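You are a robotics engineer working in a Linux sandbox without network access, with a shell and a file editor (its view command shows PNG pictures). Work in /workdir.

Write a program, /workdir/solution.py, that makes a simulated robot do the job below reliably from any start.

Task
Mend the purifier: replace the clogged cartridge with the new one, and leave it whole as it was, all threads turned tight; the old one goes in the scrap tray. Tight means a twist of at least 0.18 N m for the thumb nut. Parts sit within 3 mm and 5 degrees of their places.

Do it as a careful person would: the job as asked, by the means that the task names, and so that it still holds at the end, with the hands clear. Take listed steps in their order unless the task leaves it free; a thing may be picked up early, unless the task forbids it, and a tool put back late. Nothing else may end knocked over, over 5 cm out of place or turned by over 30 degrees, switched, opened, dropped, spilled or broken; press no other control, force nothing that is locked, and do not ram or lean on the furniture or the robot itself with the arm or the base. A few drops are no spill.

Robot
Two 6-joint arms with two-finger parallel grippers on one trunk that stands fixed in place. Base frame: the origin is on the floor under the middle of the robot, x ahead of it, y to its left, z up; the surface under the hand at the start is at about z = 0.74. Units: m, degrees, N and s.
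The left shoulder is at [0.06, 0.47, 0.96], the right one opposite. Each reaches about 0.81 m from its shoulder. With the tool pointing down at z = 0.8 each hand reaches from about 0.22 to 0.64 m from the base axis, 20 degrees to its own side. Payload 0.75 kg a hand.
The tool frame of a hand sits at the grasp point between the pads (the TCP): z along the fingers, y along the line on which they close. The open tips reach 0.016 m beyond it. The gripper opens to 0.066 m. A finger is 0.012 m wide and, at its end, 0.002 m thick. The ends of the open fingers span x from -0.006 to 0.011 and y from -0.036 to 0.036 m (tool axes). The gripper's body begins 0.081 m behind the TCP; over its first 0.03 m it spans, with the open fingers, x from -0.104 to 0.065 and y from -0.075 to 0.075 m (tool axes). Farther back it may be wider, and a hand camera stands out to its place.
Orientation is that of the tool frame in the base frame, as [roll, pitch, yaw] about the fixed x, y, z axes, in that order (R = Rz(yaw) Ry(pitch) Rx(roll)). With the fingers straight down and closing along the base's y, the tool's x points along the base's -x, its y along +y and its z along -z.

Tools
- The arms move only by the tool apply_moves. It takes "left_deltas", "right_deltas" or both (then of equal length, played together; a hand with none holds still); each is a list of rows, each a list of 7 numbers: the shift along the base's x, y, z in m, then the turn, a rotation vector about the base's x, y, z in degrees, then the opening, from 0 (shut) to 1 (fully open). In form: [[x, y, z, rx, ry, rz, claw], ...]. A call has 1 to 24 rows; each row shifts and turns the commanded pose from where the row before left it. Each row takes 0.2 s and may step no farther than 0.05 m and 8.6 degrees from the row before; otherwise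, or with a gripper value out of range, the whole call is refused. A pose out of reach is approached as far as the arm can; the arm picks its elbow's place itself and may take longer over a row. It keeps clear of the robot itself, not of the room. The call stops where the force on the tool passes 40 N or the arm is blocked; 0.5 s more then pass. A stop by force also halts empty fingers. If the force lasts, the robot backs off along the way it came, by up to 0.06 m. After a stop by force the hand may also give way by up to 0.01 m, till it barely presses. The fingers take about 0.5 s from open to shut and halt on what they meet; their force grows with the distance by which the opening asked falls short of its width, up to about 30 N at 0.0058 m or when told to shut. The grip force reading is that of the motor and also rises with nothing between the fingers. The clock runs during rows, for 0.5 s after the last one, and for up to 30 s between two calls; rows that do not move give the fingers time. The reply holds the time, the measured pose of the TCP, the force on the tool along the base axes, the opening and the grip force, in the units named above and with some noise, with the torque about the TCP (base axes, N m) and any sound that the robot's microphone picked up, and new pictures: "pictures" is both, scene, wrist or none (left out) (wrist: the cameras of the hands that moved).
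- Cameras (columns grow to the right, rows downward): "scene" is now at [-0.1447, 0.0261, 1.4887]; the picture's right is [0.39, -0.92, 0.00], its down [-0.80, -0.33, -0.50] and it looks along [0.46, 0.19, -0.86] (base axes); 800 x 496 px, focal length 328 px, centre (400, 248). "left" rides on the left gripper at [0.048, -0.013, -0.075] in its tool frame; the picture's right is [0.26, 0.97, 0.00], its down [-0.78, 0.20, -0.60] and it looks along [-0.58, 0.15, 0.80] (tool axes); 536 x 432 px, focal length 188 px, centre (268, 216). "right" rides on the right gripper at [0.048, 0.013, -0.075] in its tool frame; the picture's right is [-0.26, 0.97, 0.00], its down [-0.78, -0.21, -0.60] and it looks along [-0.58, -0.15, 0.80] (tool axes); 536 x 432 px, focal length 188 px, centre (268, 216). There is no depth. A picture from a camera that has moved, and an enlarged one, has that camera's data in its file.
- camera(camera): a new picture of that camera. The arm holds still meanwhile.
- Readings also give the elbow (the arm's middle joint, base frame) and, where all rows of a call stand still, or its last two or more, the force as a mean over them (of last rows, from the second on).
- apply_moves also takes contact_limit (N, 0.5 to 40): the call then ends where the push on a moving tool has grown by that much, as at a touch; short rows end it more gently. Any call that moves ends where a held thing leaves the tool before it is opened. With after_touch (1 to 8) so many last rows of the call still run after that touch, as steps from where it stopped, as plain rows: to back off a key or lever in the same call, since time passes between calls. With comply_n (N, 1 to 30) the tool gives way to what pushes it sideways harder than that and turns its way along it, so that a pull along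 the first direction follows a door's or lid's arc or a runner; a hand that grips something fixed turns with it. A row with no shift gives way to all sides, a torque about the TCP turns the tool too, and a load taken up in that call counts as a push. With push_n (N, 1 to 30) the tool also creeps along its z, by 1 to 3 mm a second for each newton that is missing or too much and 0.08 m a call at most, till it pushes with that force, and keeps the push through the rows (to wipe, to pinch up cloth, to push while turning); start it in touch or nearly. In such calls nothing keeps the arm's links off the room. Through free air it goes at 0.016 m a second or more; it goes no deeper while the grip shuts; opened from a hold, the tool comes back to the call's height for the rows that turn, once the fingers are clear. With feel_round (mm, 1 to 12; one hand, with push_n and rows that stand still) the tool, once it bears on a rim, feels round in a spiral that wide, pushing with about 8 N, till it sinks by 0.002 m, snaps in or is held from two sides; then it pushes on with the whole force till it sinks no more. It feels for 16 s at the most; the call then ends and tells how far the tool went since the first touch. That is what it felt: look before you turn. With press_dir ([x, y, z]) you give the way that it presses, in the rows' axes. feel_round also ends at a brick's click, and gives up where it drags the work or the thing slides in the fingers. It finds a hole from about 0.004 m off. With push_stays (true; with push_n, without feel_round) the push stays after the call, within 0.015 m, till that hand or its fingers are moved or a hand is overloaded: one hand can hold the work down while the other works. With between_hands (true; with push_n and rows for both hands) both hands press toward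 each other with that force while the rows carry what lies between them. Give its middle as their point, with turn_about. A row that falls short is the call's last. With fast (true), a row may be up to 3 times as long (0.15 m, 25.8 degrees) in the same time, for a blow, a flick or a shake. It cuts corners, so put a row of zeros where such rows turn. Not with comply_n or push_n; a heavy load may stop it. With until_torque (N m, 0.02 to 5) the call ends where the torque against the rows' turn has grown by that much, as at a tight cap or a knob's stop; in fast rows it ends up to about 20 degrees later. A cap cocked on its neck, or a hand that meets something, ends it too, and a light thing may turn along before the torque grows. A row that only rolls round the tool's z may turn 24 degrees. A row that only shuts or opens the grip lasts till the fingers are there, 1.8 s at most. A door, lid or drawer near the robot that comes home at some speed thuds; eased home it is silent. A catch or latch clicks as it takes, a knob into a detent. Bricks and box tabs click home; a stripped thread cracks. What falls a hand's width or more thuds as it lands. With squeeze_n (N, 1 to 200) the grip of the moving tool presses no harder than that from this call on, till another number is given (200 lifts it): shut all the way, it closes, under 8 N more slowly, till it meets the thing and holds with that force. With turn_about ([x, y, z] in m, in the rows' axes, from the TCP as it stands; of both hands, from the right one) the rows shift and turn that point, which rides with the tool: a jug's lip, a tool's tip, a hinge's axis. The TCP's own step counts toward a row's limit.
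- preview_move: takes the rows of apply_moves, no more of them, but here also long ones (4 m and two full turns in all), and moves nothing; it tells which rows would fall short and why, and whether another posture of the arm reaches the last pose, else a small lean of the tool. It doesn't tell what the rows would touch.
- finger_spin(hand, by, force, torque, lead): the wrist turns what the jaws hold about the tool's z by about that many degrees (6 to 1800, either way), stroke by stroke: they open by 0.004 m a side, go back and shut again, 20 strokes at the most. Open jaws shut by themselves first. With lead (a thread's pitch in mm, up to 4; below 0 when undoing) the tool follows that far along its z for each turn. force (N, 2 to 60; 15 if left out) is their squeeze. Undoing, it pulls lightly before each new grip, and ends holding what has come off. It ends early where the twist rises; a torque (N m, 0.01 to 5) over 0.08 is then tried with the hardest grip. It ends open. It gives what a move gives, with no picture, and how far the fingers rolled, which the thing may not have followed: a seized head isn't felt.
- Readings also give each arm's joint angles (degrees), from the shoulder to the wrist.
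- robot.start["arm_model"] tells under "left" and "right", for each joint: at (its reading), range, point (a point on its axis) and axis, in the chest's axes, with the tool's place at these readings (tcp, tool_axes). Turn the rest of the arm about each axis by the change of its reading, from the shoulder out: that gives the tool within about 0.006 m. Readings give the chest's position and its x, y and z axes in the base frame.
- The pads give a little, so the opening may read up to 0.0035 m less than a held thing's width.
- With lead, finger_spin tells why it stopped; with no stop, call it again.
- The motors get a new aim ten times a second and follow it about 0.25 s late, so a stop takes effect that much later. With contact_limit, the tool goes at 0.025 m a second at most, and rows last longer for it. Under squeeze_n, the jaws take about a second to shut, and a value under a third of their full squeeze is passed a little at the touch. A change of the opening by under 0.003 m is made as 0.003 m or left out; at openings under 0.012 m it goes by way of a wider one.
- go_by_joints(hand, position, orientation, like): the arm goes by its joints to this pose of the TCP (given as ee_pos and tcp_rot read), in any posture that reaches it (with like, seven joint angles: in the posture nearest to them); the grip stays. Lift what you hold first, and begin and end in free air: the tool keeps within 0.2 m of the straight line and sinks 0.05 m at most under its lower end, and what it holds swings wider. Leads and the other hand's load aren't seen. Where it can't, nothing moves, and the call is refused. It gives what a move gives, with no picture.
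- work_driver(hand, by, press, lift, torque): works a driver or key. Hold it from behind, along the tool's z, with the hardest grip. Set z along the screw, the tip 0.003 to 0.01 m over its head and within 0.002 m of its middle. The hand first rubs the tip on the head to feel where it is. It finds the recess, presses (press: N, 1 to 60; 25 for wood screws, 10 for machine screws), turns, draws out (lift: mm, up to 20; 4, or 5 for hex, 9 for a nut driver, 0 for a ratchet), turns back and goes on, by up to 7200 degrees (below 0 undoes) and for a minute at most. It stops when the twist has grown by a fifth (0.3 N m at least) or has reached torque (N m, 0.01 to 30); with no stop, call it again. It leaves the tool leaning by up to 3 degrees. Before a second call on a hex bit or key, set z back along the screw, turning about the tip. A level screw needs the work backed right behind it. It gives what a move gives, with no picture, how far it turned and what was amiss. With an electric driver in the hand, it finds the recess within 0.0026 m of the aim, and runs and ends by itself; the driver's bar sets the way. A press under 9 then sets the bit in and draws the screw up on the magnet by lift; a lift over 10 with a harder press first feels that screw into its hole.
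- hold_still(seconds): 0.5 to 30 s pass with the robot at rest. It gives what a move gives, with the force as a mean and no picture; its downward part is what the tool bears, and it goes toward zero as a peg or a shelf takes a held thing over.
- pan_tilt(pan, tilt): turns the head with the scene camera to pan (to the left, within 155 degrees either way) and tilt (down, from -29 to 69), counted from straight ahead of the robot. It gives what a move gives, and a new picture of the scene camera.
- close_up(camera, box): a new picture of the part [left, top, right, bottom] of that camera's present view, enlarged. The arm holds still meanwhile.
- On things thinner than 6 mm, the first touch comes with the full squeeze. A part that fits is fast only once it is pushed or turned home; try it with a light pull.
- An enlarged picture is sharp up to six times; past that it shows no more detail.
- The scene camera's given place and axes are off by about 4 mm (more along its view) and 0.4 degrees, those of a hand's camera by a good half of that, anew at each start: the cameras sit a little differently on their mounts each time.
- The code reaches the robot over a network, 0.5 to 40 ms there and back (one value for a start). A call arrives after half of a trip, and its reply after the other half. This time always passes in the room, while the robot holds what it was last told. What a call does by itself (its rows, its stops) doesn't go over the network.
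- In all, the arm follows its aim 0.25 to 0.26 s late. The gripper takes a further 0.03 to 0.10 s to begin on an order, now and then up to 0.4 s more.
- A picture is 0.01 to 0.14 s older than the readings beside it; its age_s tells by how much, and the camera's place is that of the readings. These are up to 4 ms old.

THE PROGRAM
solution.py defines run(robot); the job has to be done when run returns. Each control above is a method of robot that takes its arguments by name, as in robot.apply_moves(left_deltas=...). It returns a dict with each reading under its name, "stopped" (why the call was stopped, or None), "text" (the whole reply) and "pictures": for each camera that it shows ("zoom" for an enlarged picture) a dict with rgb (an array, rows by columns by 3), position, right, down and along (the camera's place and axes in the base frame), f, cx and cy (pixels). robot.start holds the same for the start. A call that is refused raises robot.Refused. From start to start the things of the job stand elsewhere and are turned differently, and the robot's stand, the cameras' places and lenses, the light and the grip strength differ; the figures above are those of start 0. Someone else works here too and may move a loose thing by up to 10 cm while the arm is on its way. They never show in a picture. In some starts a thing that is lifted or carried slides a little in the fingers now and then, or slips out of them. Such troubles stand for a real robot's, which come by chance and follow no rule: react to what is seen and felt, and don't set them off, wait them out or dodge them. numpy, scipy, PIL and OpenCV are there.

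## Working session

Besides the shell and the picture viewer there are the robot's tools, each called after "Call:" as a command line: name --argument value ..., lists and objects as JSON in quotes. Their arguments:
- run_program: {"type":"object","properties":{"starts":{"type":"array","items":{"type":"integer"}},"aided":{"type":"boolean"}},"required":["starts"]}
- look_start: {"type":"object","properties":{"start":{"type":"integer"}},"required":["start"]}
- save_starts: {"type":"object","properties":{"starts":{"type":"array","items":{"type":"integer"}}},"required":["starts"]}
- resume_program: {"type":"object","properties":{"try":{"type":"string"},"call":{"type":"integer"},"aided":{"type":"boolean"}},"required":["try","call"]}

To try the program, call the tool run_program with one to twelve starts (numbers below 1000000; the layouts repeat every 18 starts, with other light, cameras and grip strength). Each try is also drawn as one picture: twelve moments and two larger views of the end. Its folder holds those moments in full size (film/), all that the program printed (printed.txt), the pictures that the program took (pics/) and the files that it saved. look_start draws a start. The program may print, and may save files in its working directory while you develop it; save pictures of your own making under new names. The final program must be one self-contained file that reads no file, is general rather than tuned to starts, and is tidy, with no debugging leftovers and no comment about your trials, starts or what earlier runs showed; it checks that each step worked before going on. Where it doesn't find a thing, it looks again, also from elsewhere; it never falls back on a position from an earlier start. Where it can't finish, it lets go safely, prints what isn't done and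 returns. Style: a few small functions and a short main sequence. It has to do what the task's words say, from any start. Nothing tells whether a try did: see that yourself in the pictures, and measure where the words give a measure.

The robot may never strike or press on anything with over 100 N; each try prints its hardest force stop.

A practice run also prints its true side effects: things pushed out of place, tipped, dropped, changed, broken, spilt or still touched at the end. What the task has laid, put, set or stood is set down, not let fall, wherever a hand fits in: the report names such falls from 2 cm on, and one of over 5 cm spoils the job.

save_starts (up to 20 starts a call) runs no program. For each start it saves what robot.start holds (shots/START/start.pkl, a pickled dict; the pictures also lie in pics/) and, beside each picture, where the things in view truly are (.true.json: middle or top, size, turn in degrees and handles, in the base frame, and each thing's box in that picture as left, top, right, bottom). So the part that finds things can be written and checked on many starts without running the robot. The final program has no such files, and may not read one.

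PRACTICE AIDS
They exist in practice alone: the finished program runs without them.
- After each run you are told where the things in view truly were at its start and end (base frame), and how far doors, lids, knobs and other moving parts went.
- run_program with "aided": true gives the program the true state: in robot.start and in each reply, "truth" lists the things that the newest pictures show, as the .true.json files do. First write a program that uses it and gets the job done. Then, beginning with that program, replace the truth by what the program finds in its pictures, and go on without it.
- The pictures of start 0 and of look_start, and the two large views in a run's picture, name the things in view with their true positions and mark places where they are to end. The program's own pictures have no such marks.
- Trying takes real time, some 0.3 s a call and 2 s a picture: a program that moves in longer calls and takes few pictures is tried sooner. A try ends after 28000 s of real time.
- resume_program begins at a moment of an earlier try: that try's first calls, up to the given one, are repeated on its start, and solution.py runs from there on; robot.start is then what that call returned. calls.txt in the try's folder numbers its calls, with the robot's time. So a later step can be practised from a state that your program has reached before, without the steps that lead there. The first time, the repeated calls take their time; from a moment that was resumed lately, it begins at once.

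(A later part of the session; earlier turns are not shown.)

```bash
cd /workdir && cat part1.py
```

```text
"""Replace the clogged cartridge of a water purifier, guided by the hand cameras."""
import copy
import itertools
from functools import partial

import cv2
import numpy as np
from scipy import ndimage
from scipy.optimize import least_squares
from scipy.spatial import ConvexHull
from scipy.spatial.transform import Rotation

UP = np.array([0.0, 0.0, 1.0])
JOINTS = [0, 1, 3, 4, 5, 6]
FRICTION = np.radians([0.06, 0.72, 0.5, 0.1, 0.22, 0.1])
SAG = np.radians([0.0, -0.8, -0.85, 0.0, 0.22, 0.0])
TOUCH = 6.0
OPEN = 0.066
TABLE = 0.74
ROD = 0.142


class Trouble(Exception):
    """A step did not work."""


def unit(v):
    return v / np.linalg.norm(v, axis=-1, keepdims=True)


def best(options):
    """The option with the highest first entry."""
    return max(options, key=lambda option: option[0])


def turn(rotvec):
    return Rotation.from_rotvec(rotvec).as_matrix()


def rotvec(R):
    return Rotation.from_matrix(R).as_rotvec()


def align(a, b):
    """The least turn that brings direction a onto direction b."""
    normal = np.cross(a, b)
    return turn(unit(normal + 1e-12) * np.arctan2(np.linalg.norm(normal), a @ b))


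def tool_axes(heading, lean=0.0):
    """Fingers down, camera behind them as seen along the heading, tips leaning forward."""
    return Rotation.from_euler("yz", [-lean, heading]).as_matrix() @ np.diag([-1.0, 1.0, -1.0])


def camera_axes(picture):
    return turn(rotvec(np.stack([picture["right"], picture["down"], picture["along"]], 1)))


class Arm:
    """One arm, moved in true coordinates: its readings plus calibrated joint offsets."""

    def __init__(self, robot, side):
        self.robot, self.side = robot, side
        self.sign = 1 if side == "left" else -1
        model, chest = robot.start["arm_model"][side], np.array(robot.start["chest position"])
        self.axes = unit(np.array(model["axis"])[JOINTS])
        self.points = np.array(model["point"])[JOINTS] + chest
        self.home = np.radians(model["at"])[JOINTS]
        self.limits = np.radians(model["range"])[JOINTS]
        self.home_pose = np.array(model["tcp"]) + chest, turn(rotvec(np.array(model["tool_axes"]).T))
        self.points[5], self.axes[5] = self.home_pose[0], -self.sign * self.home_pose[1][:, 2]
        self.offsets, self.claw, self.load = np.zeros(6), 1.0, None
        self.note(robot.start)
        self.aim, self.sag, self.adrift = self.read + SAG, SAG, True
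        p, R = self.fk(self.read)[:2]
        picture = robot.start["pictures"][side]
        self.given_eye, self.eye_axes = (picture["position"] - p) @ R, R.T @ camera_axes(picture)
        self.eye = self.given_eye

    def fk(self, q):
        """Tool position, tool axes and Jacobian at these joint angles."""
        R, t, axes, points = np.eye(3), np.zeros(3), [], []
        for axis, point, r in zip(self.axes, self.points, turn(self.axes * (q - self.home)[:, None])):
            axes.append(R @ axis)
            points.append(R @ point + t)
            R, t = R @ r, t + R @ (point - r @ point)
        p = R @ self.home_pose[0] + t
        return p, R @ self.home_pose[1], np.r_[np.cross(axes, p - np.array(points)).T, np.transpose(axes)]

    def ik(self, p, R, q):
        for _ in range(40):
            here, axes, J = self.fk(q)
            step = np.linalg.solve(J.T @ J + 2e-5 * np.eye(6), J.T @ np.r_[p - here, rotvec(R @ axes.T)])
            q = q + step / max(1.0, np.abs(step).max() / 0.3)
            q[2] = max(q[2], np.radians(6))
            if np.abs(step).max() < 1e-5:
                break
        return q

    def note(self, reply):
        self.reply, self.width = reply, reply[self.side + "_width"]
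        self.support, self.torque = reply[self.side + "_wrist_force"][2], reply[self.side + "_moment"][2]
        R = Rotation.from_euler("xyz", reply[self.side + "_tcp_rot"], degrees=True).as_matrix()
        self.read = self.ik(np.array(reply[self.side + "_ee_pos"]), R,
                            np.radians(reply[self.side + "_joint angles"])[JOINTS])

    @property
    def pose(self):
        return self.fk(self.read + self.offsets)[:2]

    def bearing(self, p):
        out = p - self.points[1]
        return np.arctan2(out[1], out[0])

    def spare_reach(self, p, R):
        """How much farther the wrist could go before the elbow is too straight to steer well."""
        return 0.59 - np.linalg.norm(p - 0.2 * R[..., 2] - self.points[1], axis=-1)

    def solve(self, p, R):
        """Joint angles for this pose, with the wrist unflipped and its roll in range."""
        q = np.array([-self.sign * self.bearing(p - 0.2 * R[:, 2]), 0.3, 1.4, 1.6 * (R[2, 2] > -0.5), 1.4, 0.0])
        axes = self.fk(q)[1]
        q[5] = -self.sign * np.arctan2(R[:, 0] @ axes[:, 1], R[:, 0] @ axes[:, 0])
        q = self.ik(p, R, q)
        q[5] = (q[5] + np.pi) % (2 * np.pi) - np.pi
        return q

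    def move(self, p, R, step=0.035, touch=False, **options):
        """Go in a straight line, leading each joint by its friction so that none hangs back."""
        start = q = self.read
        p0, swing = self.pose[0], self.solve(p, R) - self.offsets - start
        axes = [self.fk(start + self.offsets + share * swing)[1] for share in np.linspace(0, 1, 9)]
        turned = 8 * max(np.linalg.norm(rotvec(a @ b.T)) for a, b in zip(axes, axes[1:]))
        count = int(np.ceil(max(np.linalg.norm(p - p0) / step, turned / 0.11, 1)))
        lag, rows, aim = self.aim - self.sag - q, [], self.fk(self.aim)
        for share in np.arange(1, count + 1) / count:
            axes = self.fk(start + self.offsets + share * swing)[1]
            new = self.ik(p0 + share * (p - p0), axes, q + self.offsets) - self.offsets
            way = np.sign(new - q) * (np.abs(new - q) * count > 6e-4)
            lag = np.where(way == 0, 0.8 * np.clip(lag, -FRICTION, FRICTION), way * FRICTION)
            q, before, aim = new, aim, self.fk(new + lag + self.sag)
            row = np.r_[aim[0] - before[0], np.degrees(rotvec(aim[1] @ before[1].T))]
            parts = int(max(np.linalg.norm(row[:3]) / 0.049, np.linalg.norm(row[3:]) / 8.5)) + 1
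            rows += [[*row / parts, self.claw]] * parts
        self.aim = q + lag + self.sag
        rest = [[0, 0, 0, 0, 0, 0, self.claw]] * (1 + 2 * int(np.abs(swing).max() / count > 0.025))
        if self.play(rows + rest, **options) and not touch:
            self.learn(way * (way * (self.read - start) > 0.002))
        return not self.reply["stopped"]

    def learn(self, way):
        """After a move through free air, put down to sag whatever friction does not explain."""
        seen = self.aim - self.sag - self.read
        if self.support < TOUCH:
            self.sag = self.sag + 0.8 * (seen - np.where(way == 0, np.clip(seen, -FRICTION, FRICTION), way * FRICTION))

    def anchor(self):
        """A stop leaves the motors' aim unknown: give them a new one where the arm stands."""
        p, R = self.fk(self.read + SAG)[:2]
        self.note(self.robot.go_by_joints(
            hand=self.side, position=p.tolist(), like=self.reply[self.side + "_joint angles"],
            orientation=Rotation.from_matrix(R).as_euler("xyz", degrees=True).tolist()))
        self.aim, self.sag, self.adrift = self.ik(p, R, self.read), SAG, False

    def trim(self, goal, point):
        """Bring this point of the tool exactly over the goal, with the two joints that have the least play."""
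        for _ in range(3):
            p, R, J = self.fk(self.read + self.offsets)
            error = (goal - p - R @ point)[:2]
            if np.linalg.norm(error) < 0.0006:
                break
            levers = (J[:3].T + np.cross(J[3:].T, R @ point))[:, :2] * np.array([[1], [0], [0], [0], [1], [0]])
            change = error @ np.linalg.pinv(levers)
            way, start = np.sign(change) * (np.abs(change) * np.linalg.norm(levers, axis=1) > 0.00025), self.read
            before, self.aim = self.fk(self.aim), np.where(way == 0, self.aim, start + change + way * FRICTION + self.sag)
            aim = self.fk(self.aim)
            self.play([[*(aim[0] - before[0]), *np.degrees(rotvec(aim[1] @ before[1].T)), self.claw], [0] * 6 + [self.claw]])
            self.learn(way * (way * (self.read - start) > 0))

    @property
    def twist(self):
        """The wrist's roll in degrees, anticlockwise as seen from behind the hand."""
        return self.sign * np.degrees(self.read[5])

    def roll(self, degrees, step=23.0, **options):
        """Turn the last joint alone."""
        count = int(abs(degrees) / step) + 1
        row = [0, 0, 0, *(-self.fk(self.aim)[1][:, 2] * degrees / count), self.claw]
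        self.aim = self.aim + np.radians([0, 0, 0, 0, 0, self.sign * degrees])
        return self.play([row] * count, **options)

    def play(self, rows, **options):
        """Run these rows; false if they were stopped."""
        for first in range(0, len(rows), 24):
            some = np.array(rows[first:first + 24], float).tolist()
            self.note(self.robot.apply_moves(**{self.side + "_deltas": some}, **options))
            if self.reply["stopped"]:
                self.aim, self.adrift = self.read + self.sag, True
            if self.lost_load:
                raise Trouble(f"the {self.load.name} slipped out of the fingers")
            if self.reply["stopped"]:
                return False
        return True

    @property
    def lost_load(self):
        return self.load is not None and self.width < self.load.width - 0.006

    def grip(self, width, **options):
        self.claw = float(np.clip(width / OPEN, 0, 1))
        self.play([[0, 0, 0, 0, 0, 0, self.claw]], **options)

    def look(self, at=None, around=0.0):
        """A picture of the hand camera, enlarged on these points and what is around them if there are any."""
        if at is None:
            return View(self, self.robot.camera(camera=self.side)["pictures"][self.side])
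        whole = self.robot.start["pictures"][self.side]
        p, R = self.pose
        seen = (np.atleast_2d(at) - p - R @ self.eye) @ R @ self.eye_axes
        scale = whole["f"] / np.maximum(seen[:, 2:], 0.02)
        uv = seen[:, :2] * scale + [whole["cx"], whole["cy"]]
        low, high = (uv - around * scale).min(0), (uv + around * scale).max(0)
        size = np.array(whole["rgb"].shape[1::-1])
        half = size / 2 * np.clip(1.25 * ((high - low) / size).max(), 0.25, 0.8)
        middle = np.clip((low + high) / 2, half, size - half)
        box = np.r_[middle - half, middle + half].round().astype(int).tolist()
        return View(self, self.robot.close_up(camera=self.side, box=box)["pictures"]["zoom"])

    def travel(self, p, R):
        """Rise above all that stands on the table, go across and come down to this pose."""
        here, axes = self.pose
        height = TABLE + 0.165 + (max(self.load.in_hand[0][2], 0.018) if self.load else 0.018)
        for spot, tool in ((here, axes), (p, R)):
            if spot[2] < height - 0.005 and np.linalg.norm((p - here)[:2]) > 0.015:
                self.go(self.within_reach(np.r_[spot[:2], height], tool), tool)
        self.go(p, R)
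        if self.adrift:
            self.anchor()

    def within_reach(self, p, R):
        inward = unit((self.points[1] - p) * [1, 1, 0])
        while self.spare_reach(p, R) < 0:
            p = p + 0.002 * inward
        return p

    def go(self, p, R, **options):
        if not self.move(p, R, **options):
            raise Trouble(f"the {self.side} arm was stopped: {self.reply['stopped']}")

    def withdraw(self):
        rest = np.array([0.28, 0.34 * self.sign, 1.06])
        if self.adrift or np.linalg.norm(self.pose[0] - rest) > 0.03:
            self.travel(rest, tool_axes(0))
```

```bash
cd /workdir && cat part2.py
```

```text
class View:
    """A hand camera's picture, with the camera's calibrated place."""

    def __init__(self, arm, picture):
        self.arm, self.rgb, self.width = arm, picture["rgb"], arm.width
        self.f, self.centre = picture["f"], np.array([picture["cx"], picture["cy"]]) - 0.5
        R = camera_axes(picture) @ arm.eye_axes.T
        self.read = arm.read = arm.ik(picture["position"] - R @ arm.given_eye, R, arm.read)
        self.place()
        self.find_edges()

    def find_edges(self):
        self.log = np.log(cv2.GaussianBlur(self.rgb.astype(np.float32), (0, 0), 1.0) + 15)
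        self.slopes = [cv2.Sobel(self.log, -1, *order) / 8 for order in ((1, 0), (0, 1))]

    def coarse(self, X, size):
        """This view, shrunk so that a pixel spans at least this size at X."""
        shrink, view = min((X - self.eye) @ self.axes[:, 2] / self.f / size, 1.0), copy.copy(self)
        view.rgb = cv2.resize(self.rgb, None, fx=max(shrink, 0.05), fy=max(shrink, 0.05), interpolation=cv2.INTER_AREA)
        view.f, view.centre = self.f * shrink, (self.centre + 0.5) * shrink - 0.5
        view.find_edges()
        return view

    def place(self):
        self.tcp, self.tool = self.arm.fk(self.read + self.arm.offsets)[:2]
        self.eye, self.axes = self.tcp + self.tool @ self.arm.eye, self.tool @ self.arm.eye_axes

    def pixel(self, X):
        seen = (X - self.eye) @ self.axes
        return seen[..., :2] / np.maximum(seen[..., 2:], 1e-3) * self.f + self.centre

    def sample(self, image, uv):
        uv = uv.astype(np.float32)
        return cv2.remap(image, uv[..., 0], uv[..., 1], cv2.INTER_LINEAR)

    def edge(self, uv, normal):
        """Colour change across an edge, for rows of pixels with one normal to a row."""
        gx, gy = (self.sample(slope, uv) for slope in self.slopes)
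        return np.linalg.norm(gx * normal[:, None, :1] + gy * normal[:, None, 1:], axis=-1)

    def shows(self, X):
        """Which points lie in the picture and not behind a finger."""
        uv = self.pixel(X)
        shown = np.all((uv > 3) & (uv < np.array(self.rgb.shape[1::-1]) - 4), axis=-1)
        for side in (1, -1):
            start, end = (((P - self.tcp) @ self.tool) * [1, side, 1] - [0, self.width / 2, 0] for P in (X, self.eye))
            a, b = (P @ FINGER_PLANES[:, :3].T + FINGER_PLANES[:, 3] - 0.0008 for P in (start, end))
            share = a / (a - b + 1e-12)
            enter = np.where(a > b, share, 0).max(-1).clip(0)
            leave = np.where(a < b, share, 1).min(-1)
            shown &= enter >= leave
        return shown


FINGER = np.array([(8.7, 0, 16), (-1, 0, 16), (8.7, 2.6, 16), (-1, 2.6, 16), (-26, 6, -50), (-26, 30, -50),
                   (22, 6, -45), (22, 29, -45), (33, 6, -55), (33, 30, -55), (-26, 6, -74), (22, 6, -72),
                   (-26, 34, -74), (22, 34, -72)]) / 1000
FINGER_PLANES = ConvexHull(FINGER).equations


class Shape:
    """A round thing: solid cylinders (radius, foot, top) and the rims (radius, height) that show as edges."""

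    def __init__(self, solids, rims, sides=()):
        self.solids, self.rims, self.sides = (
            np.reshape(rows, (-1, size)) / 1000 for rows, size in ((solids, 3), (rims, 2), (sides, 3)))

    def under(self, other, height):
        """This shape with another one set on it at that height."""
        return Shape(*(1000 * np.r_[mine, its + height * (np.arange(its.shape[1]) > 0)] for mine, its in
                       ((self.solids, other.solids), (self.rims, other.rims), (self.sides, other.sides))))

    def hides(self, P, eye):
        d = eye - P
        hidden = np.zeros(len(P), bool)
        for radius, foot, top in self.solids:
            t0, t1 = np.sort([(foot + 2e-4 - P[:, 2]) / d[:, 2], (top - 2e-4 - P[:, 2]) / d[:, 2]], 0).clip(0, 1)
            t = np.clip(-(P * d)[:, :2].sum(1) / (d * d)[:, :2].sum(1), t0, t1)
            hidden |= (t1 > t0) & (np.linalg.norm((P + t[:, None] * d)[:, :2], axis=1) < radius - 2e-4)
        return hidden

    def outline(self, eye):
        """Points and directions of the edges that show from this eye, in the thing's own axes."""
        P, T = [], []
        for radius, height in self.rims:
            a = np.linspace(0, 2 * np.pi, int(24 + radius * 2500), endpoint=False)
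            P.append(np.c_[radius * np.cos(a), radius * np.sin(a), 0 * a + height])
            T.append(np.c_[-np.sin(a), np.cos(a), 0 * a])
        for radius, foot, top in self.sides:
            z = np.arange(foot + 0.001, top, 0.003)
            for a in np.arctan2(eye[1], eye[0]) + np.array([1, -1]) * np.arccos(min(1, radius / np.hypot(*eye[:2]))):
                P.append(np.c_[0 * z + radius * np.cos(a), 0 * z + radius * np.sin(a), z])
                T.append(np.tile(UP, (len(z), 1)))
        P, T = np.concatenate(P), np.concatenate(T)
        keep = ~self.hides(P, eye)
        return P[keep], T[keep]


def trace(view, shape, p, R, cover=None):
    """The shape's visible edge points at this pose, their pixels and their normals in the picture."""
    P, T = shape.outline((view.eye - p) @ R)
    X, T = P @ R.T + p, T @ R.T
    keep = view.shows(X)
    if cover:
        keep &= ~cover[0].hides((X - cover[1]) @ cover[2], (view.eye - cover[1]) @ cover[2])
    return with_normals(view, X[keep], T[keep])


def with_normals(view, X, T):
    uv = view.pixel(X)
    along = unit(view.pixel(X + 1e-4 * T) - uv + 1e-12)
    return X, uv, np.c_[-along[:, 1], along[:, 0]]


def best_shifts(view, uv, normal, reach):
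    """Scores and shifts in the picture, in pixels, that lay these edge points best on real edges."""
    steps = np.linspace(-reach, reach, 2 * int(min(reach, 20)) + 3)
    shifts = np.stack(np.meshgrid(steps, steps), -1).reshape(-1, 2)
    strength = view.edge(uv[::2, None] + shifts, normal[::2])
    score = (strength / (strength + 0.04)).mean(0).reshape(len(steps), -1)
    score = (score * (score == ndimage.maximum_filter(score, 5))).ravel()
    return [(score[peak], shifts[peak]) for peak in np.argsort(-score)[:3]]


def edge_offsets(view, uv, normal, spread):
    """How far the nearest real edge lies from each point, and how much to trust it."""
    steps = np.arange(-2.5 * spread - 1, 2.5 * spread + 1.1, 0.5)
    strength = view.edge(uv[:, None] + steps[:, None] * normal[:, None], normal)
    a, b, c = strength[:, :-2], strength[:, 1:-1], strength[:, 2:]
    peak = (b > a) & (b >= c)
    offset = np.where(peak, steps[1:-1] + 0.25 * (a - c) / np.minimum(a - 2 * b + c, -1e-9), 0)
    weight = peak * b ** 2 / (b ** 2 + 0.03 ** 2) * np.exp(-0.5 * (offset / spread) ** 2)
    weight /= np.maximum(weight.sum(1, keepdims=True), 1)
    return (weight * offset).sum(1) / (weight.sum(1) + 1e-9), weight.sum(1)


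def refine(view, shape, pose, guess, slack, spreads, cover=None):
    """Pull a pose onto the picture's edges; slack is how far its place and tilt may be from the guess."""
    p, R = pose
    for spread in spreads:
        X, uv, normal = trace(view, shape, p, R, cover)
        if len(X) < 20:
            return 0.0, *guess
        offset, weight = edge_offsets(view, uv, normal, spread)
        moves = list(np.eye(3)) + [np.cross(axis, X - p) for axis in R.T[:2]]
        J = np.stack([((view.pixel(X + 1e-5 * move) - uv) * normal).sum(1) / 1e-5 for move in moves], 1)
        gone = np.r_[p - guess[0], (rotvec(R @ guess[1].T) @ R)[:2]]
        A = J.T * weight / spread ** 2 * min(1, 60 / len(X))
        step = np.linalg.solve(A @ J + np.diag(slack ** -2.0), A @ offset - gone / slack ** 2)
        p, R = p + step[:3], turn(R[:, :2] @ step[3:]) @ R
    return weight.mean(), p, R


def spaced(extent, gap):
    """Evenly spaced values from minus to plus this extent, or just zero if it is small against the gap."""
    count = round(extent / gap)
    return np.arange(-count, count + 1) * extent / max(count, 1)


def fit(view, shape, p, R=np.eye(3), reach=0.01, depth=0.003, tilt=0.001, cover=None):
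    """Quality, foot point and axes of a shape that stands within reach of this pose and about at its level."""
    level = UP if view.tool[2, 2] < -0.7 else view.tool[:, 2]
    radius, height = shape.rims.mean(0)
    middle = p + R[:, 2] * height
    coarse, fine = view.coarse(middle, max(0.001, reach / 30)), view.coarse(middle, 0.00025)
    slack, drop = np.r_[0.03 + (depth - 0.03) * np.abs(level), tilt * np.ones(2)], (middle - view.eye) @ level
    starts, fits = [], []
    for zoom, *leans in itertools.product(1 + spaced(depth / abs(drop), 0.0018 / radius),
                                          *(spaced(extent, 0.003 / height) for extent in slack[3:])):
        ray, axes = (middle - view.eye) * zoom, turn(R[:, :2] @ leans) @ R
        scale = ray @ view.axes[:, 2] / coarse.f
        X, uv, normal = trace(coarse, shape, view.eye + ray - axes[:, 2] * height, axes, cover)
        for score, shift in best_shifts(coarse, uv, normal, reach / scale) if len(X) >= 20 else []:
            moved = ray + view.axes[:, :2] @ shift * scale
            starts.append((score, view.eye + moved * (ray @ level) / (moved @ level) - axes[:, 2] * height, axes))
    for _, *start in sorted(starts, key=lambda start: -start[0])[:3 + len(starts) // 8]:
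        start = refine(coarse, shape, start, (p, R), slack, (2, 2, 1.5, 1, 1, 0.7), cover)[1:]
        fits.append(refine(fine, shape, start, (p, R), slack, (3, 2, 1.5, 1, 1), cover))
    return best([(0.0, p, R)] + fits)


def fit_fingers(view, eye):
    """Quality and place of the camera on the hand that lays the open fingertips' outlines on the picture."""
    lines = [((8.7, 0, 16), (-9.6, 0, 0)), ((-0.9, 0, 16), (-7.8, 2.1, -22)), ((8.7, 2.6, 16), (4.5, 9.3, -22))]
    share = np.linspace(0.08, 0.92, 14)[:, None]
    P = np.concatenate([((a + share * d) / 1000 + [0, view.width / 2, 0]) * [1, s, 1] for s in (1, -1) for a, d in lines])
    T = np.repeat([unit(np.multiply(d, [1, s, 1])) for s in (1, -1) for _, d in lines], len(share), 0)
    for spread in (0, 8, 6, 4, 3, 2, 1.5, 1):
        X, uv, normal = with_normals(view, (P - eye) @ view.tool.T + view.eye, T @ view.tool.T)
        if spread:
            offset, weight = edge_offsets(view, uv, normal, spread)
            weight = weight * view.edge((uv + offset[:, None] * normal)[:, None], normal)[:, 0].clip(0, 0.1) * 10
        else:
            offset, weight = normal @ best_shifts(view, uv, normal, 50)[0][1], np.ones(len(X))
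        J = np.stack([((view.pixel(X - 1e-5 * axis) - uv) * normal).sum(1) / 1e-5 for axis in view.tool.T], 1)
        eye = eye + np.linalg.solve(J.T * weight @ J + np.eye(3) * 1e5, J.T * weight @ offset)
    return weight.mean(), eye


def calibrate_camera(arm):
    """Find where the camera sits on the hand, with another ground behind the fingers if need be."""
    for p in (arm.pose[0], np.array([0.3, 0.2 * arm.sign, 1.06])):
        arm.travel(p, tool_axes(0))
        view = arm.look(p - 0.008 * UP, 0.033)
        quality, arm.eye = best(fit_fingers(view, arm.given_eye + arm.eye_axes[:, 2] * depth)
                                for depth in np.linspace(-0.009, 0.009, 7))
        if quality > 0.65:
            return
    raise Trouble(f"the {arm.side} camera does not show the fingertips clearly")


def calibrate_joints(arm, sights):
    """Find the joint offsets under which all these sights show one upright purifier on the table."""
    seen = [(view.read, (p + 0.13 * R[:, 2] - view.tcp) @ view.tool, R[:, 2] @ view.tool) for view, p, R in sights]

    def misfit(x):
        errors = [x[:6] / np.radians([1.0, 1.0, 1.0, 3.0, 3.0, 2.0]), [(x[8] - TABLE) / 0.003]]
        for read, top, axis in seen:
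            p, R = arm.fk(read + x[:6])[:2]
            errors += [(p + R @ top - x[6:] - 0.13 * UP) / 0.0004, (R @ axis)[:2] / 0.002]
        return np.concatenate(errors)

    x = least_squares(misfit, np.r_[arm.offsets, sights[0][1]], loss="soft_l1", x_scale=0.01).x
    arm.offsets = x[:6]
    for view, _, _ in sights:
        view.place()
    return x[6:]


CLOSED = [(62, 0, 18.3), (58.3, 0, 22), (29, 22, 130.5), (27.5, 130, 132), (14, 137, 147)]
FOOT = Shape(CLOSED, [(62, 18.3), (58.3, 22)])
HEAD = Shape(CLOSED, [(29, 122), (29, 130.5), (4.1, 147)], [(29, 122, 130.5)])
WHOLE = FOOT.under(HEAD, 0)
ARC = np.linspace(0, np.pi, 17)
SPOUT = np.r_[[(14.5, 46, z) for z in range(30, 105, 10)],
              np.c_[43.5 - 29 * np.cos(ARC), 46 + 0 * ARC, 111 + 26.5 * np.sin(ARC)]] / 1000


def fit_whole(view, near):
    """The closed purifier as seen through a camera whose tilt is not known yet."""
    foot, axes = fit(view, FOOT, near, reach=0.06, depth=0.02, tilt=0.05)[1:]
    head = fit(view, HEAD, foot, axes, reach=0.015, depth=0.01)[1] + 0.13 * axes[:, 2]
    pose = foot, align(UP, head - foot)
    return refine(view, WHOLE, pose, pose, np.array([0.02, 0.02, 0.02, 0.1, 0.1]), (5, 4, 3, 3, 2, 2, 1.5, 1, 1, 1))


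def find_spout(views, foot):
    """The spout's path from the purifier's foot: the turn at which edges run along it rather than across."""
    def score(path):
        X, T, total = path + foot, unit(np.gradient(path, axis=0)), 0.0
        for view in views:
            keep = view.shows(X) & ~WHOLE.hides(path, view.eye - foot)
            if keep.any():
                _, uv, normal = with_normals(view, X[keep], T[keep])
                half = 0.004 * view.f / ((X[keep] - view.eye) @ view.axes[:, 2:])
                band = uv[:, None] + normal[:, None] * (half * np.linspace(-1, 1, 13))[..., None]
                along = (view.edge(band, normal) - view.edge(band, normal[:, ::-1] * [1, -1])).mean(1)
                total += (along / (np.abs(along) + 0.05)).sum()
        return total

    return max((SPOUT @ turn(UP * yaw).T for yaw in np.radians(np.arange(0, 360, 3))), key=score)


CELL = 0.005
GRID = np.stack(np.meshgrid(np.arange(0.15, 0.7, CELL), np.arange(-0.6, 0.6, CELL), [TABLE], indexing="ij"), -1)[:, :, 0]


def from_above(view, height=0.0):
    """Which cells show at this height, and how much redder, bluer and lighter than the table they are."""
    X = GRID + UP * height
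    shown = view.shows(X)
    red, green, blue = np.moveaxis(view.sample(view.log, view.pixel(X)), -1, 0)
    tint = np.stack([red - green, blue - green, green])
    if not shown.any():
        return shown, *tint
    wood = shown & (tint[1] <= np.percentile(tint[1][shown], 45))
    return shown, *(tint - np.median(tint[:, wood], axis=1)[:, None, None])


def blur(values, shown, size):
    return ndimage.gaussian_filter(1.0 * values * shown, size / CELL) / (ndimage.gaussian_filter(1.0 * shown, size / CELL) + 1e-3)


def patches(view, radius, height):
    """Points of the table over which something of about this size stands out, the clearest first."""
    shown, red, blue, light = from_above(view, height)
    odd = ((np.abs(blue) > 0.14) | (light < -0.7)) & (red < 0.25)
    score = (blur(odd, shown, 0.5 * radius) - blur(odd, shown, 1.5 * radius)) * shown
    peaks = (score == ndimage.maximum_filter(score, 7)) & (score > 0.2)
    return GRID[peaks][np.argsort(-score[peaks])]


def room_on_table(views):
    """For each cell, how far the bare table reaches around it."""
    bare = np.zeros(GRID.shape[:2], bool)
    for view in views:
        shown, red, blue, light = from_above(view)
        bare |= shown & (blur(red, shown, 0.005) < 0.05) & (np.abs(blur(blue, shown, 0.004)) < 0.12) & (light > -0.6)
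    return ndimage.distance_transform_edt(np.pad(ndimage.binary_opening(bare), 1))[1:-1, 1:-1] * CELL


def tray_middle(view):
    """The middle of the red tray's floor, and how much of the tray shows around it."""
    shown, red, _, _ = from_above(view, 0.02)
    inside = ndimage.distance_transform_edt(ndimage.binary_closing(shown & (red > 0.25))) * CELL
    cell = np.unravel_index(ndimage.gaussian_filter(inside, 2).argmax(), inside.shape)
    return GRID[cell] + UP * 0.004, inside[cell]
```

```bash
cd /workdir && head -330 part3.py
```

```text
BASE = Shape(CLOSED[:2] + [(35, 22, 30), (4, 30, 142)], 1000 * FOOT.rims)
NUT = Shape([(8.5, 0, 5), (13.5, 5, 15)], [(13.7, 14), (12.9, 15), (4.25, 15), (13.7, 4.5)], [(13.9, 5, 14)])
HOUSING = Shape([(29, 0, 108.5), (27.5, 108, 110)], [(29, 100), (29, 108.5), (27.5, 110), (4.75, 110), (29, 0)],
                [(29, 0, 108.5)])
BLOCK = Shape([(20, 0, 22)], [(20, 22), (20, 0), (4.75, 20.5), (6.4, 22)], [(20, 0, 22)])
RING = Shape([(17, 0, 8)], [(17, 8), (17, 0), (5.8, 8)])
CARTRIDGE = Shape([(20, 0, 6), (19, 6, 54), (20, 54, 60)],
                  [(20, 60), (20, 54), (20, 6), (20, 0), (6.4, 60), (6.4, 0)], [(19.5, 6, 54)])
LOOKOUTS = [(0.31, 0.10, 0.0), (0.36, 0.22, 0.2), (0.33, 0.34, 0.0), (0.40, 0.40, 0.1), (0.28, 0.22, -0.1)]
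MEETING = np.array([0.31, 0.0, 1.03])
NUDGES = [0.0007 * np.sqrt(k) * np.array([np.cos(2.4 * k), np.sin(2.4 * k), 0]) for k in range(16)]
SEEN = 0.42
FOUND = 0.6
STROKE = 158
TIGHT = 0.3
LEAD = 0.00125 * 2 * STROKE / 360


class Part:
    """A part: its height on the purifier, the height at which the pads take it, and where it is now."""

    def __init__(self, name, shape, seat, hold, pad_x=0.003):
        self.name, self.shape, self.seat, self.hold = name, shape, seat, hold
        self.radius, _, self.height = shape.solids.max(0)
        self.width, self.opening = 2 * self.radius, min(2 * self.radius + 0.016, OPEN)
        self.pad = np.array([pad_x, 0.0, 0.010])
        self.foot, self.axes, self.spot = None, np.eye(3), None
        self.in_hand, self.lean, self.lift = None, 0.0, 0.0

    @property
    def middle(self):
        return self.foot + self.axes[:, 2] * self.height / 2

    @property
    def lying(self):
        return abs(self.axes[2, 2]) < 0.5

    def tcp(self, R):
        return self.foot + self.axes[:, 2] * self.hold - R @ self.pad

    def flip(self):
        self.foot, self.axes = self.foot + self.axes[:, 2] * self.height, self.axes * [1, -1, -1]

    def ride(self, arm):
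        """Take the pose that the hand gives it."""
        p, R = arm.pose
        self.foot, self.axes = p + R @ self.in_hand[0], R @ self.in_hand[1]

    @property
    def across(self):
        return abs(self.in_hand[1][2, 2]) < 0.5

    def sit_in(self, arm):
        p, R = arm.pose
        self.in_hand = (self.foot - p) @ R, R.T @ self.axes


class Bench:
    """What is known of the table and the things on it."""

    def __init__(self, robot):
        self.robot, self.arms = robot, [Arm(robot, "left"), Arm(robot, "right")]
        self.body = Part("purifier", FOOT, 0.0, 0.0)
        self.nut = Part("thumb nut", NUT, 0.132, 0.0125, pad_x=0.0)
        self.housing = Part("housing with its lid", HOUSING, 0.022, 0.094)
        self.block = Part("carbon block", BLOCK, 0.098, 0.0115)
        self.ring = Part("centring ring", RING, 0.090, 0.009)
        self.old = Part("clogged cartridge", CARTRIDGE, 0.030, 0.045)
        self.new = Part("new cartridge", CARTRIDGE, 0.030, 0.045)
        self.stack = [self.old, self.ring, self.block, self.housing, self.nut]
        self.loose = []
        self.worker = self.spout = self.room = self.tray = None
        self.lean = 0.0

    def nearest_arm(self, p):
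        return min(self.arms, key=lambda arm: np.linalg.norm(p - arm.points[1]))

    def other(self, arm):
        return self.arms[arm is self.arms[0]]

    def holder(self, part):
        return next((arm for arm in self.arms if arm.load is part), None)

    def place_stack(self):
        for part in self.stack:
            part.foot, part.axes = self.body.foot + UP * (part.seat + part.lift), np.eye(3)

    def shape(self):
        """The purifier with the parts that are on it now; those that have play on the rod only hide its edges."""
        shape = BASE
        for part in self.stack:
            solid = Shape([1000 * np.array([part.radius, 0, part.height + 0.01 * (part is self.nut)])], [])
            shape = shape.under(HOUSING if part is self.housing else solid, part.seat)
        return shape

    def obstacles(self):
        """Upright cylinders as x, y, radius and top."""
        rows = [(*self.body.foot[:2], radius, TABLE + top) for radius, _, top in self.shape().solids]
        rows += [(x, y, 0.008, z + 0.005) for x, y, z in self.spout[8::2] + self.body.foot]
        rows += [(*part.middle[:2], part.radius + 0.015 * part.lying, part.foot[2] + part.height) for part in self.loose]
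        return np.array(rows)


def hand_points(opening):
    """Points on the fingers and on the underside of the gripper's body, in tool axes."""
    finger = np.concatenate([np.linspace(FINGER[a], FINGER[b], 7) for a, b in ((2, 9), (3, 5), (0, 8), (1, 4), (5, 9))])
    finger = finger + [0, opening / 2, 0]
    x, y = np.meshgrid(np.linspace(-0.104, 0.065, 11), np.linspace(-0.075, 0.075, 10))
    return np.r_[finger, finger * [1, -1, 1], np.c_[x.ravel(), y.ravel(), np.full(x.size, -0.078)]]


def posture(bench, arm, part, point, lean, rise=0.06, headings=None):
    """The margin and the tool axes of the best way to bring the pads to this point and lift them from it."""
    if headings is None:
        headings = arm.bearing(point) + np.radians(np.arange(-135, 136, 15))
    R = np.array([tool_axes(heading, lean) for heading in headings])
    p = point - R @ part.pad
    things = bench.obstacles()
    things = things[np.linalg.norm(things[:, :2] - point[:2], axis=1) > 0.02]
    X = (hand_points(part.opening) @ R.transpose(0, 2, 1) + p[:, None])[:, :, None]
    clear = np.maximum(np.linalg.norm(X[..., :2] - things[:, :2], axis=-1) - things[:, 2], X[..., 2] - things[:, 3])
    spare = np.minimum(arm.spare_reach(p, R), arm.spare_reach(p + UP * rise, R))
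    awkward = np.abs((headings - arm.bearing(point) + np.pi) % (2 * np.pi) - np.pi)
    margin = np.minimum(clear.min((1, 2)), spare + 0.01).clip(max=0.025) - 0.003 * awkward - (awkward > 2.6)
    return margin.max(), R[margin.argmax()]


def rod_posture(bench, part, lean):
    point = bench.body.foot + UP * (part.seat + part.hold)
    return posture(bench, bench.worker, part, point, lean, ROD + 0.01 - part.seat)


def free_spot(bench, arm, part, lean, booked=()):
    """The place on the bare table where this hand has the most room for this part."""
    choice = (-1.0, None)
    others = [(other, other.middle) for other in bench.loose] + [(other, other.spot) for other in booked]
    for spot, room in zip(GRID[::2, ::2].reshape(-1, 3), bench.room[::2, ::2].ravel()):
        margins = [0.025, room - part.radius - 0.015, spot[0] - 0.225, 0.25 * (0.60 - spot[0]),
                   np.linalg.norm(spot - arm.points[1]) - 0.31]
        for other, place in others:
            gap = 0.055 if {part, other} == {bench.housing, bench.block} else 0.02
            margins.append(np.linalg.norm((spot - place)[:2]) - part.radius - other.radius - gap)
        penalty = 0.02 * np.linalg.norm(spot - arm.points[1])
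        if min(margins) - penalty > max(choice[0], -0.03):
            margin = min(*margins, posture(bench, arm, part, spot + UP * part.hold, lean, 0.165)[0])
            choice = best([choice, (margin - penalty, spot)])
    if choice[0] < -0.025:
        raise Trouble(f"there is no room for the {part.name}")
    return choice[1]


def wide_views(bench, arm, near=None, count=len(LOOKOUTS)):
    """Pictures of the table from one place after another, the first from over this point."""
    poses = [(np.array([x, y * arm.sign, 1.06]), tool_axes(0, lean)) for x, y, lean in LOOKOUTS[:count]]
    if near is not None:
        R = tool_axes(arm.bearing(near))
        poses.insert(0, (arm.within_reach(np.r_[near[:2], 1.05] + 0.02 * R[:, 0], R), R))
    for p, R in poses:
        arm.travel(p, R)
        yield arm.look()


def lies(bench, part, point):
    """The poses in which a part may rest over this point of the table, each with the slack of its level and tilt."""
    yield point + UP * 0.006, np.eye(3), *((0.02, 0.05) if part is bench.body else (0.008, 0.003))
    if part is bench.ring:
        yield point + UP * bench.block.height, np.eye(3), 0.005, 0.003
    if part.shape is CARTRIDGE:
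        for heading in np.radians(np.arange(0, 180, 30)):
            axis = np.array([np.cos(heading), np.sin(heading), 0])
            foot = point + UP * part.radius - axis * part.height / 2
            yield foot, np.c_[UP, np.cross(axis, UP), axis], 0.005, (0.2, 0.003)


def examine(bench, view, part, point):
    """Quality, foot and axes of each way that the part may rest there; a fit that is much hidden counts less."""
    cover = None if part is bench.body else (bench.shape(), bench.body.foot, np.eye(3))
    for p, R, depth, tilt in lies(bench, part, point):
        quality, p, R = fit(view, part.shape, p, R, 0.025, depth, tilt, cover)
        shown = len(trace(view, part.shape, p, R, cover)[0]) / len(part.shape.outline((view.eye - p) @ R)[0])
        yield quality * min(1.0, shown / 0.7), p, R


def find(bench, part):
    """Search the table for a part, with one hand's camera and then the other's."""
    first = bench.arms[0] if part.foot is None else bench.nearest_arm(part.foot)
    known = [other for other in [bench.body] + bench.loose if other is not part and other.foot is not None
             and {part, other} != {bench.ring, bench.block}]
    for arm in (first, bench.other(first)):
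        bench.other(arm).withdraw()
        for view in wide_views(bench, arm, part.foot):
            points = [point for point in patches(view, part.radius, min(part.height / 2, 0.03))
                      if all(np.linalg.norm((point - other.middle)[:2]) > other.radius + 0.01 for other in known)]
            for point in points[:4]:
                quality, foot, axes = best(examine(bench, arm.look(point + UP * 0.03, part.radius + 0.04), part, point))
                if quality > FOUND:
                    part.foot, part.axes = foot, axes
                    return
    raise Trouble(f"the {part.name} is nowhere to be seen")


def find_tray(bench):
    for arm in bench.arms[::-1]:
        for view in wide_views(bench, arm, bench.tray):
            middle, inside = tray_middle(view)
            if inside > 0.045:
                bench.tray = middle
                return arm.withdraw()
        arm.withdraw()
    raise Trouble("the scrap tray is nowhere to be seen")


def calibrate(bench, arm):
    """Look at the closed purifier from four sides and fit the arm's joint offsets to what shows."""
    foot, views = bench.body.foot, []
    for back, side, height in ((0.07, 0.0, 0.27), (0.04, 0.6, 0.22), (0.04, -0.6, 0.22), (0.03, 0.0, 0.2)):
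        R = tool_axes(arm.bearing(foot) + side)
        p = arm.within_reach(foot + UP * height + (back + 0.02) * R[:, 0], R)
        arm.travel(p, R)
        arm.play([[0, 0, 0, 0, 0, 0, arm.claw]])
        views.append(arm.look([foot + UP * 0.02, foot + UP * 0.13], 0.07))
        sights = [(view, *fit_whole(view, foot)) for view in views]
        sights = [(view, p, R) for view, quality, p, R in sights if quality > FOUND]
        if sights:
            foot = calibrate_joints(arm, sights)
        for view in views:
            view.place()
    if len(sights) < 2:
        raise Trouble("the purifier does not show clearly")
    return foot, views


def survey(bench):
    """Calibrate both arms on the purifier, then find the free table, the tray and the new cartridge."""
    for arm in sorted(bench.arms, key=lambda arm: -arm.sign * arm.pose[0][1]):
        arm.withdraw()
    for arm in bench.arms:
        calibrate_camera(arm)
    find(bench, bench.body)
    bench.worker = bench.nearest_arm(bench.body.foot)
    for arm in (bench.other(bench.worker), bench.worker):
        bench.other(arm).withdraw()
        foot, views = calibrate(bench, arm)
    bench.body.foot, bench.spout = foot, find_spout(views, foot)
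    leans = np.radians([0, 6, 12, 18, 24])
    bench.lean = max(leans, key=lambda lean: min(rod_posture(bench, bench.housing, lean)[0], 0.012) - 0.001 * lean)
    bench.room = room_on_table(list(wide_views(bench, bench.worker, count=3)))
    bench.worker.withdraw()
    find_tray(bench)
    find(bench, bench.new)
    bench.loose = [bench.new]


def see_purifier(bench, reach=0.008):
    """Correct the purifier's place at the height of the rod's tip; it slides easily."""
    arm, body, cover = bench.worker, bench.body, None
    if arm.load:
        arm.load.ride(arm)
        cover = arm.load.shape, arm.load.foot, arm.load.axes
    view = arm.look([body.foot + UP * 0.02, body.foot + UP * 0.08], 0.06)
    quality, foot, axes = fit(view, bench.shape(), body.foot, reach=reach, depth=0.002, tilt=0.004, cover=cover)
    if quality < SEEN:
        raise Trouble("the purifier is not where it was")
    body.foot = foot + (axes[:, 2] - UP) * 0.13
    bench.place_stack()


def see(arm, part, reach, depth=0.003, tilt=0.003):
    """Correct a part's pose from a new picture; false if it is not there."""
    view = arm.look([part.foot, part.foot + part.axes[:, 2] * part.height], part.radius + reach)
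    quality, foot, axes = fit(view, part.shape, part.foot, part.axes, reach, depth, tilt)
    if quality > SEEN:
        part.foot, part.axes = foot, axes
    return quality > SEEN


def see_held(arm):
    """Measure how the load sits between the fingers; it may have slid."""
    part = arm.load
    part.ride(arm)
    if see(arm, part, 0.006, 0.004, 0.03 if part.height > 0.04 else 0.005):
        part.sit_in(arm)


def shut_on(arm, part):
    """Shut the fingers and make sure by their gap that they hold this part."""
    if arm.support > TOUCH:
        raise Trouble(f"the fingers bear on something before they have the {part.name}")
    arm.grip(0)
    if not -0.0045 < arm.width - part.width < 0.002:
        raise Trouble(f"the fingers missed the {part.name}")


def take(bench, arm, part):
    shut_on(arm, part)
    part.sit_in(arm)
    part.in_hand[0][1] = -part.in_hand[1][1, 2] * part.hold
    arm.load = part
    for group in (bench.stack, bench.loose):
        if part in group:
            group.remove(part)


def let_go(arm):
    part, arm.load = arm.load, None
    part.ride(arm)
    if arm.support > TOUCH:
        arm.move(*arm.pose, touch=True)
    arm.grip(part.opening)


def grasp_posture(bench, arm, part):
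    if part in bench.stack:
        part.lean = bench.lean
        return rod_posture(bench, part, part.lean)[1]
    if not part.lying:
        part.lean = bench.lean * (arm is bench.worker and part is not bench.nut)
        return posture(bench, arm, part, part.foot + UP * part.hold, part.lean)[1]
    part.lean, axis = 0.0, part.axes[:, 2]
    heading = np.arctan2(axis[1], axis[0])
    R = posture(bench, arm, part, part.middle, 0.0, headings=heading + np.array([0, np.pi]))[1]
    if R[:, 0] @ axis > 0:
        part.flip()
    return R


def pick(bench, arm, part):
    """Come down on a part, looking at it on the way, take it and lift it clear."""
```

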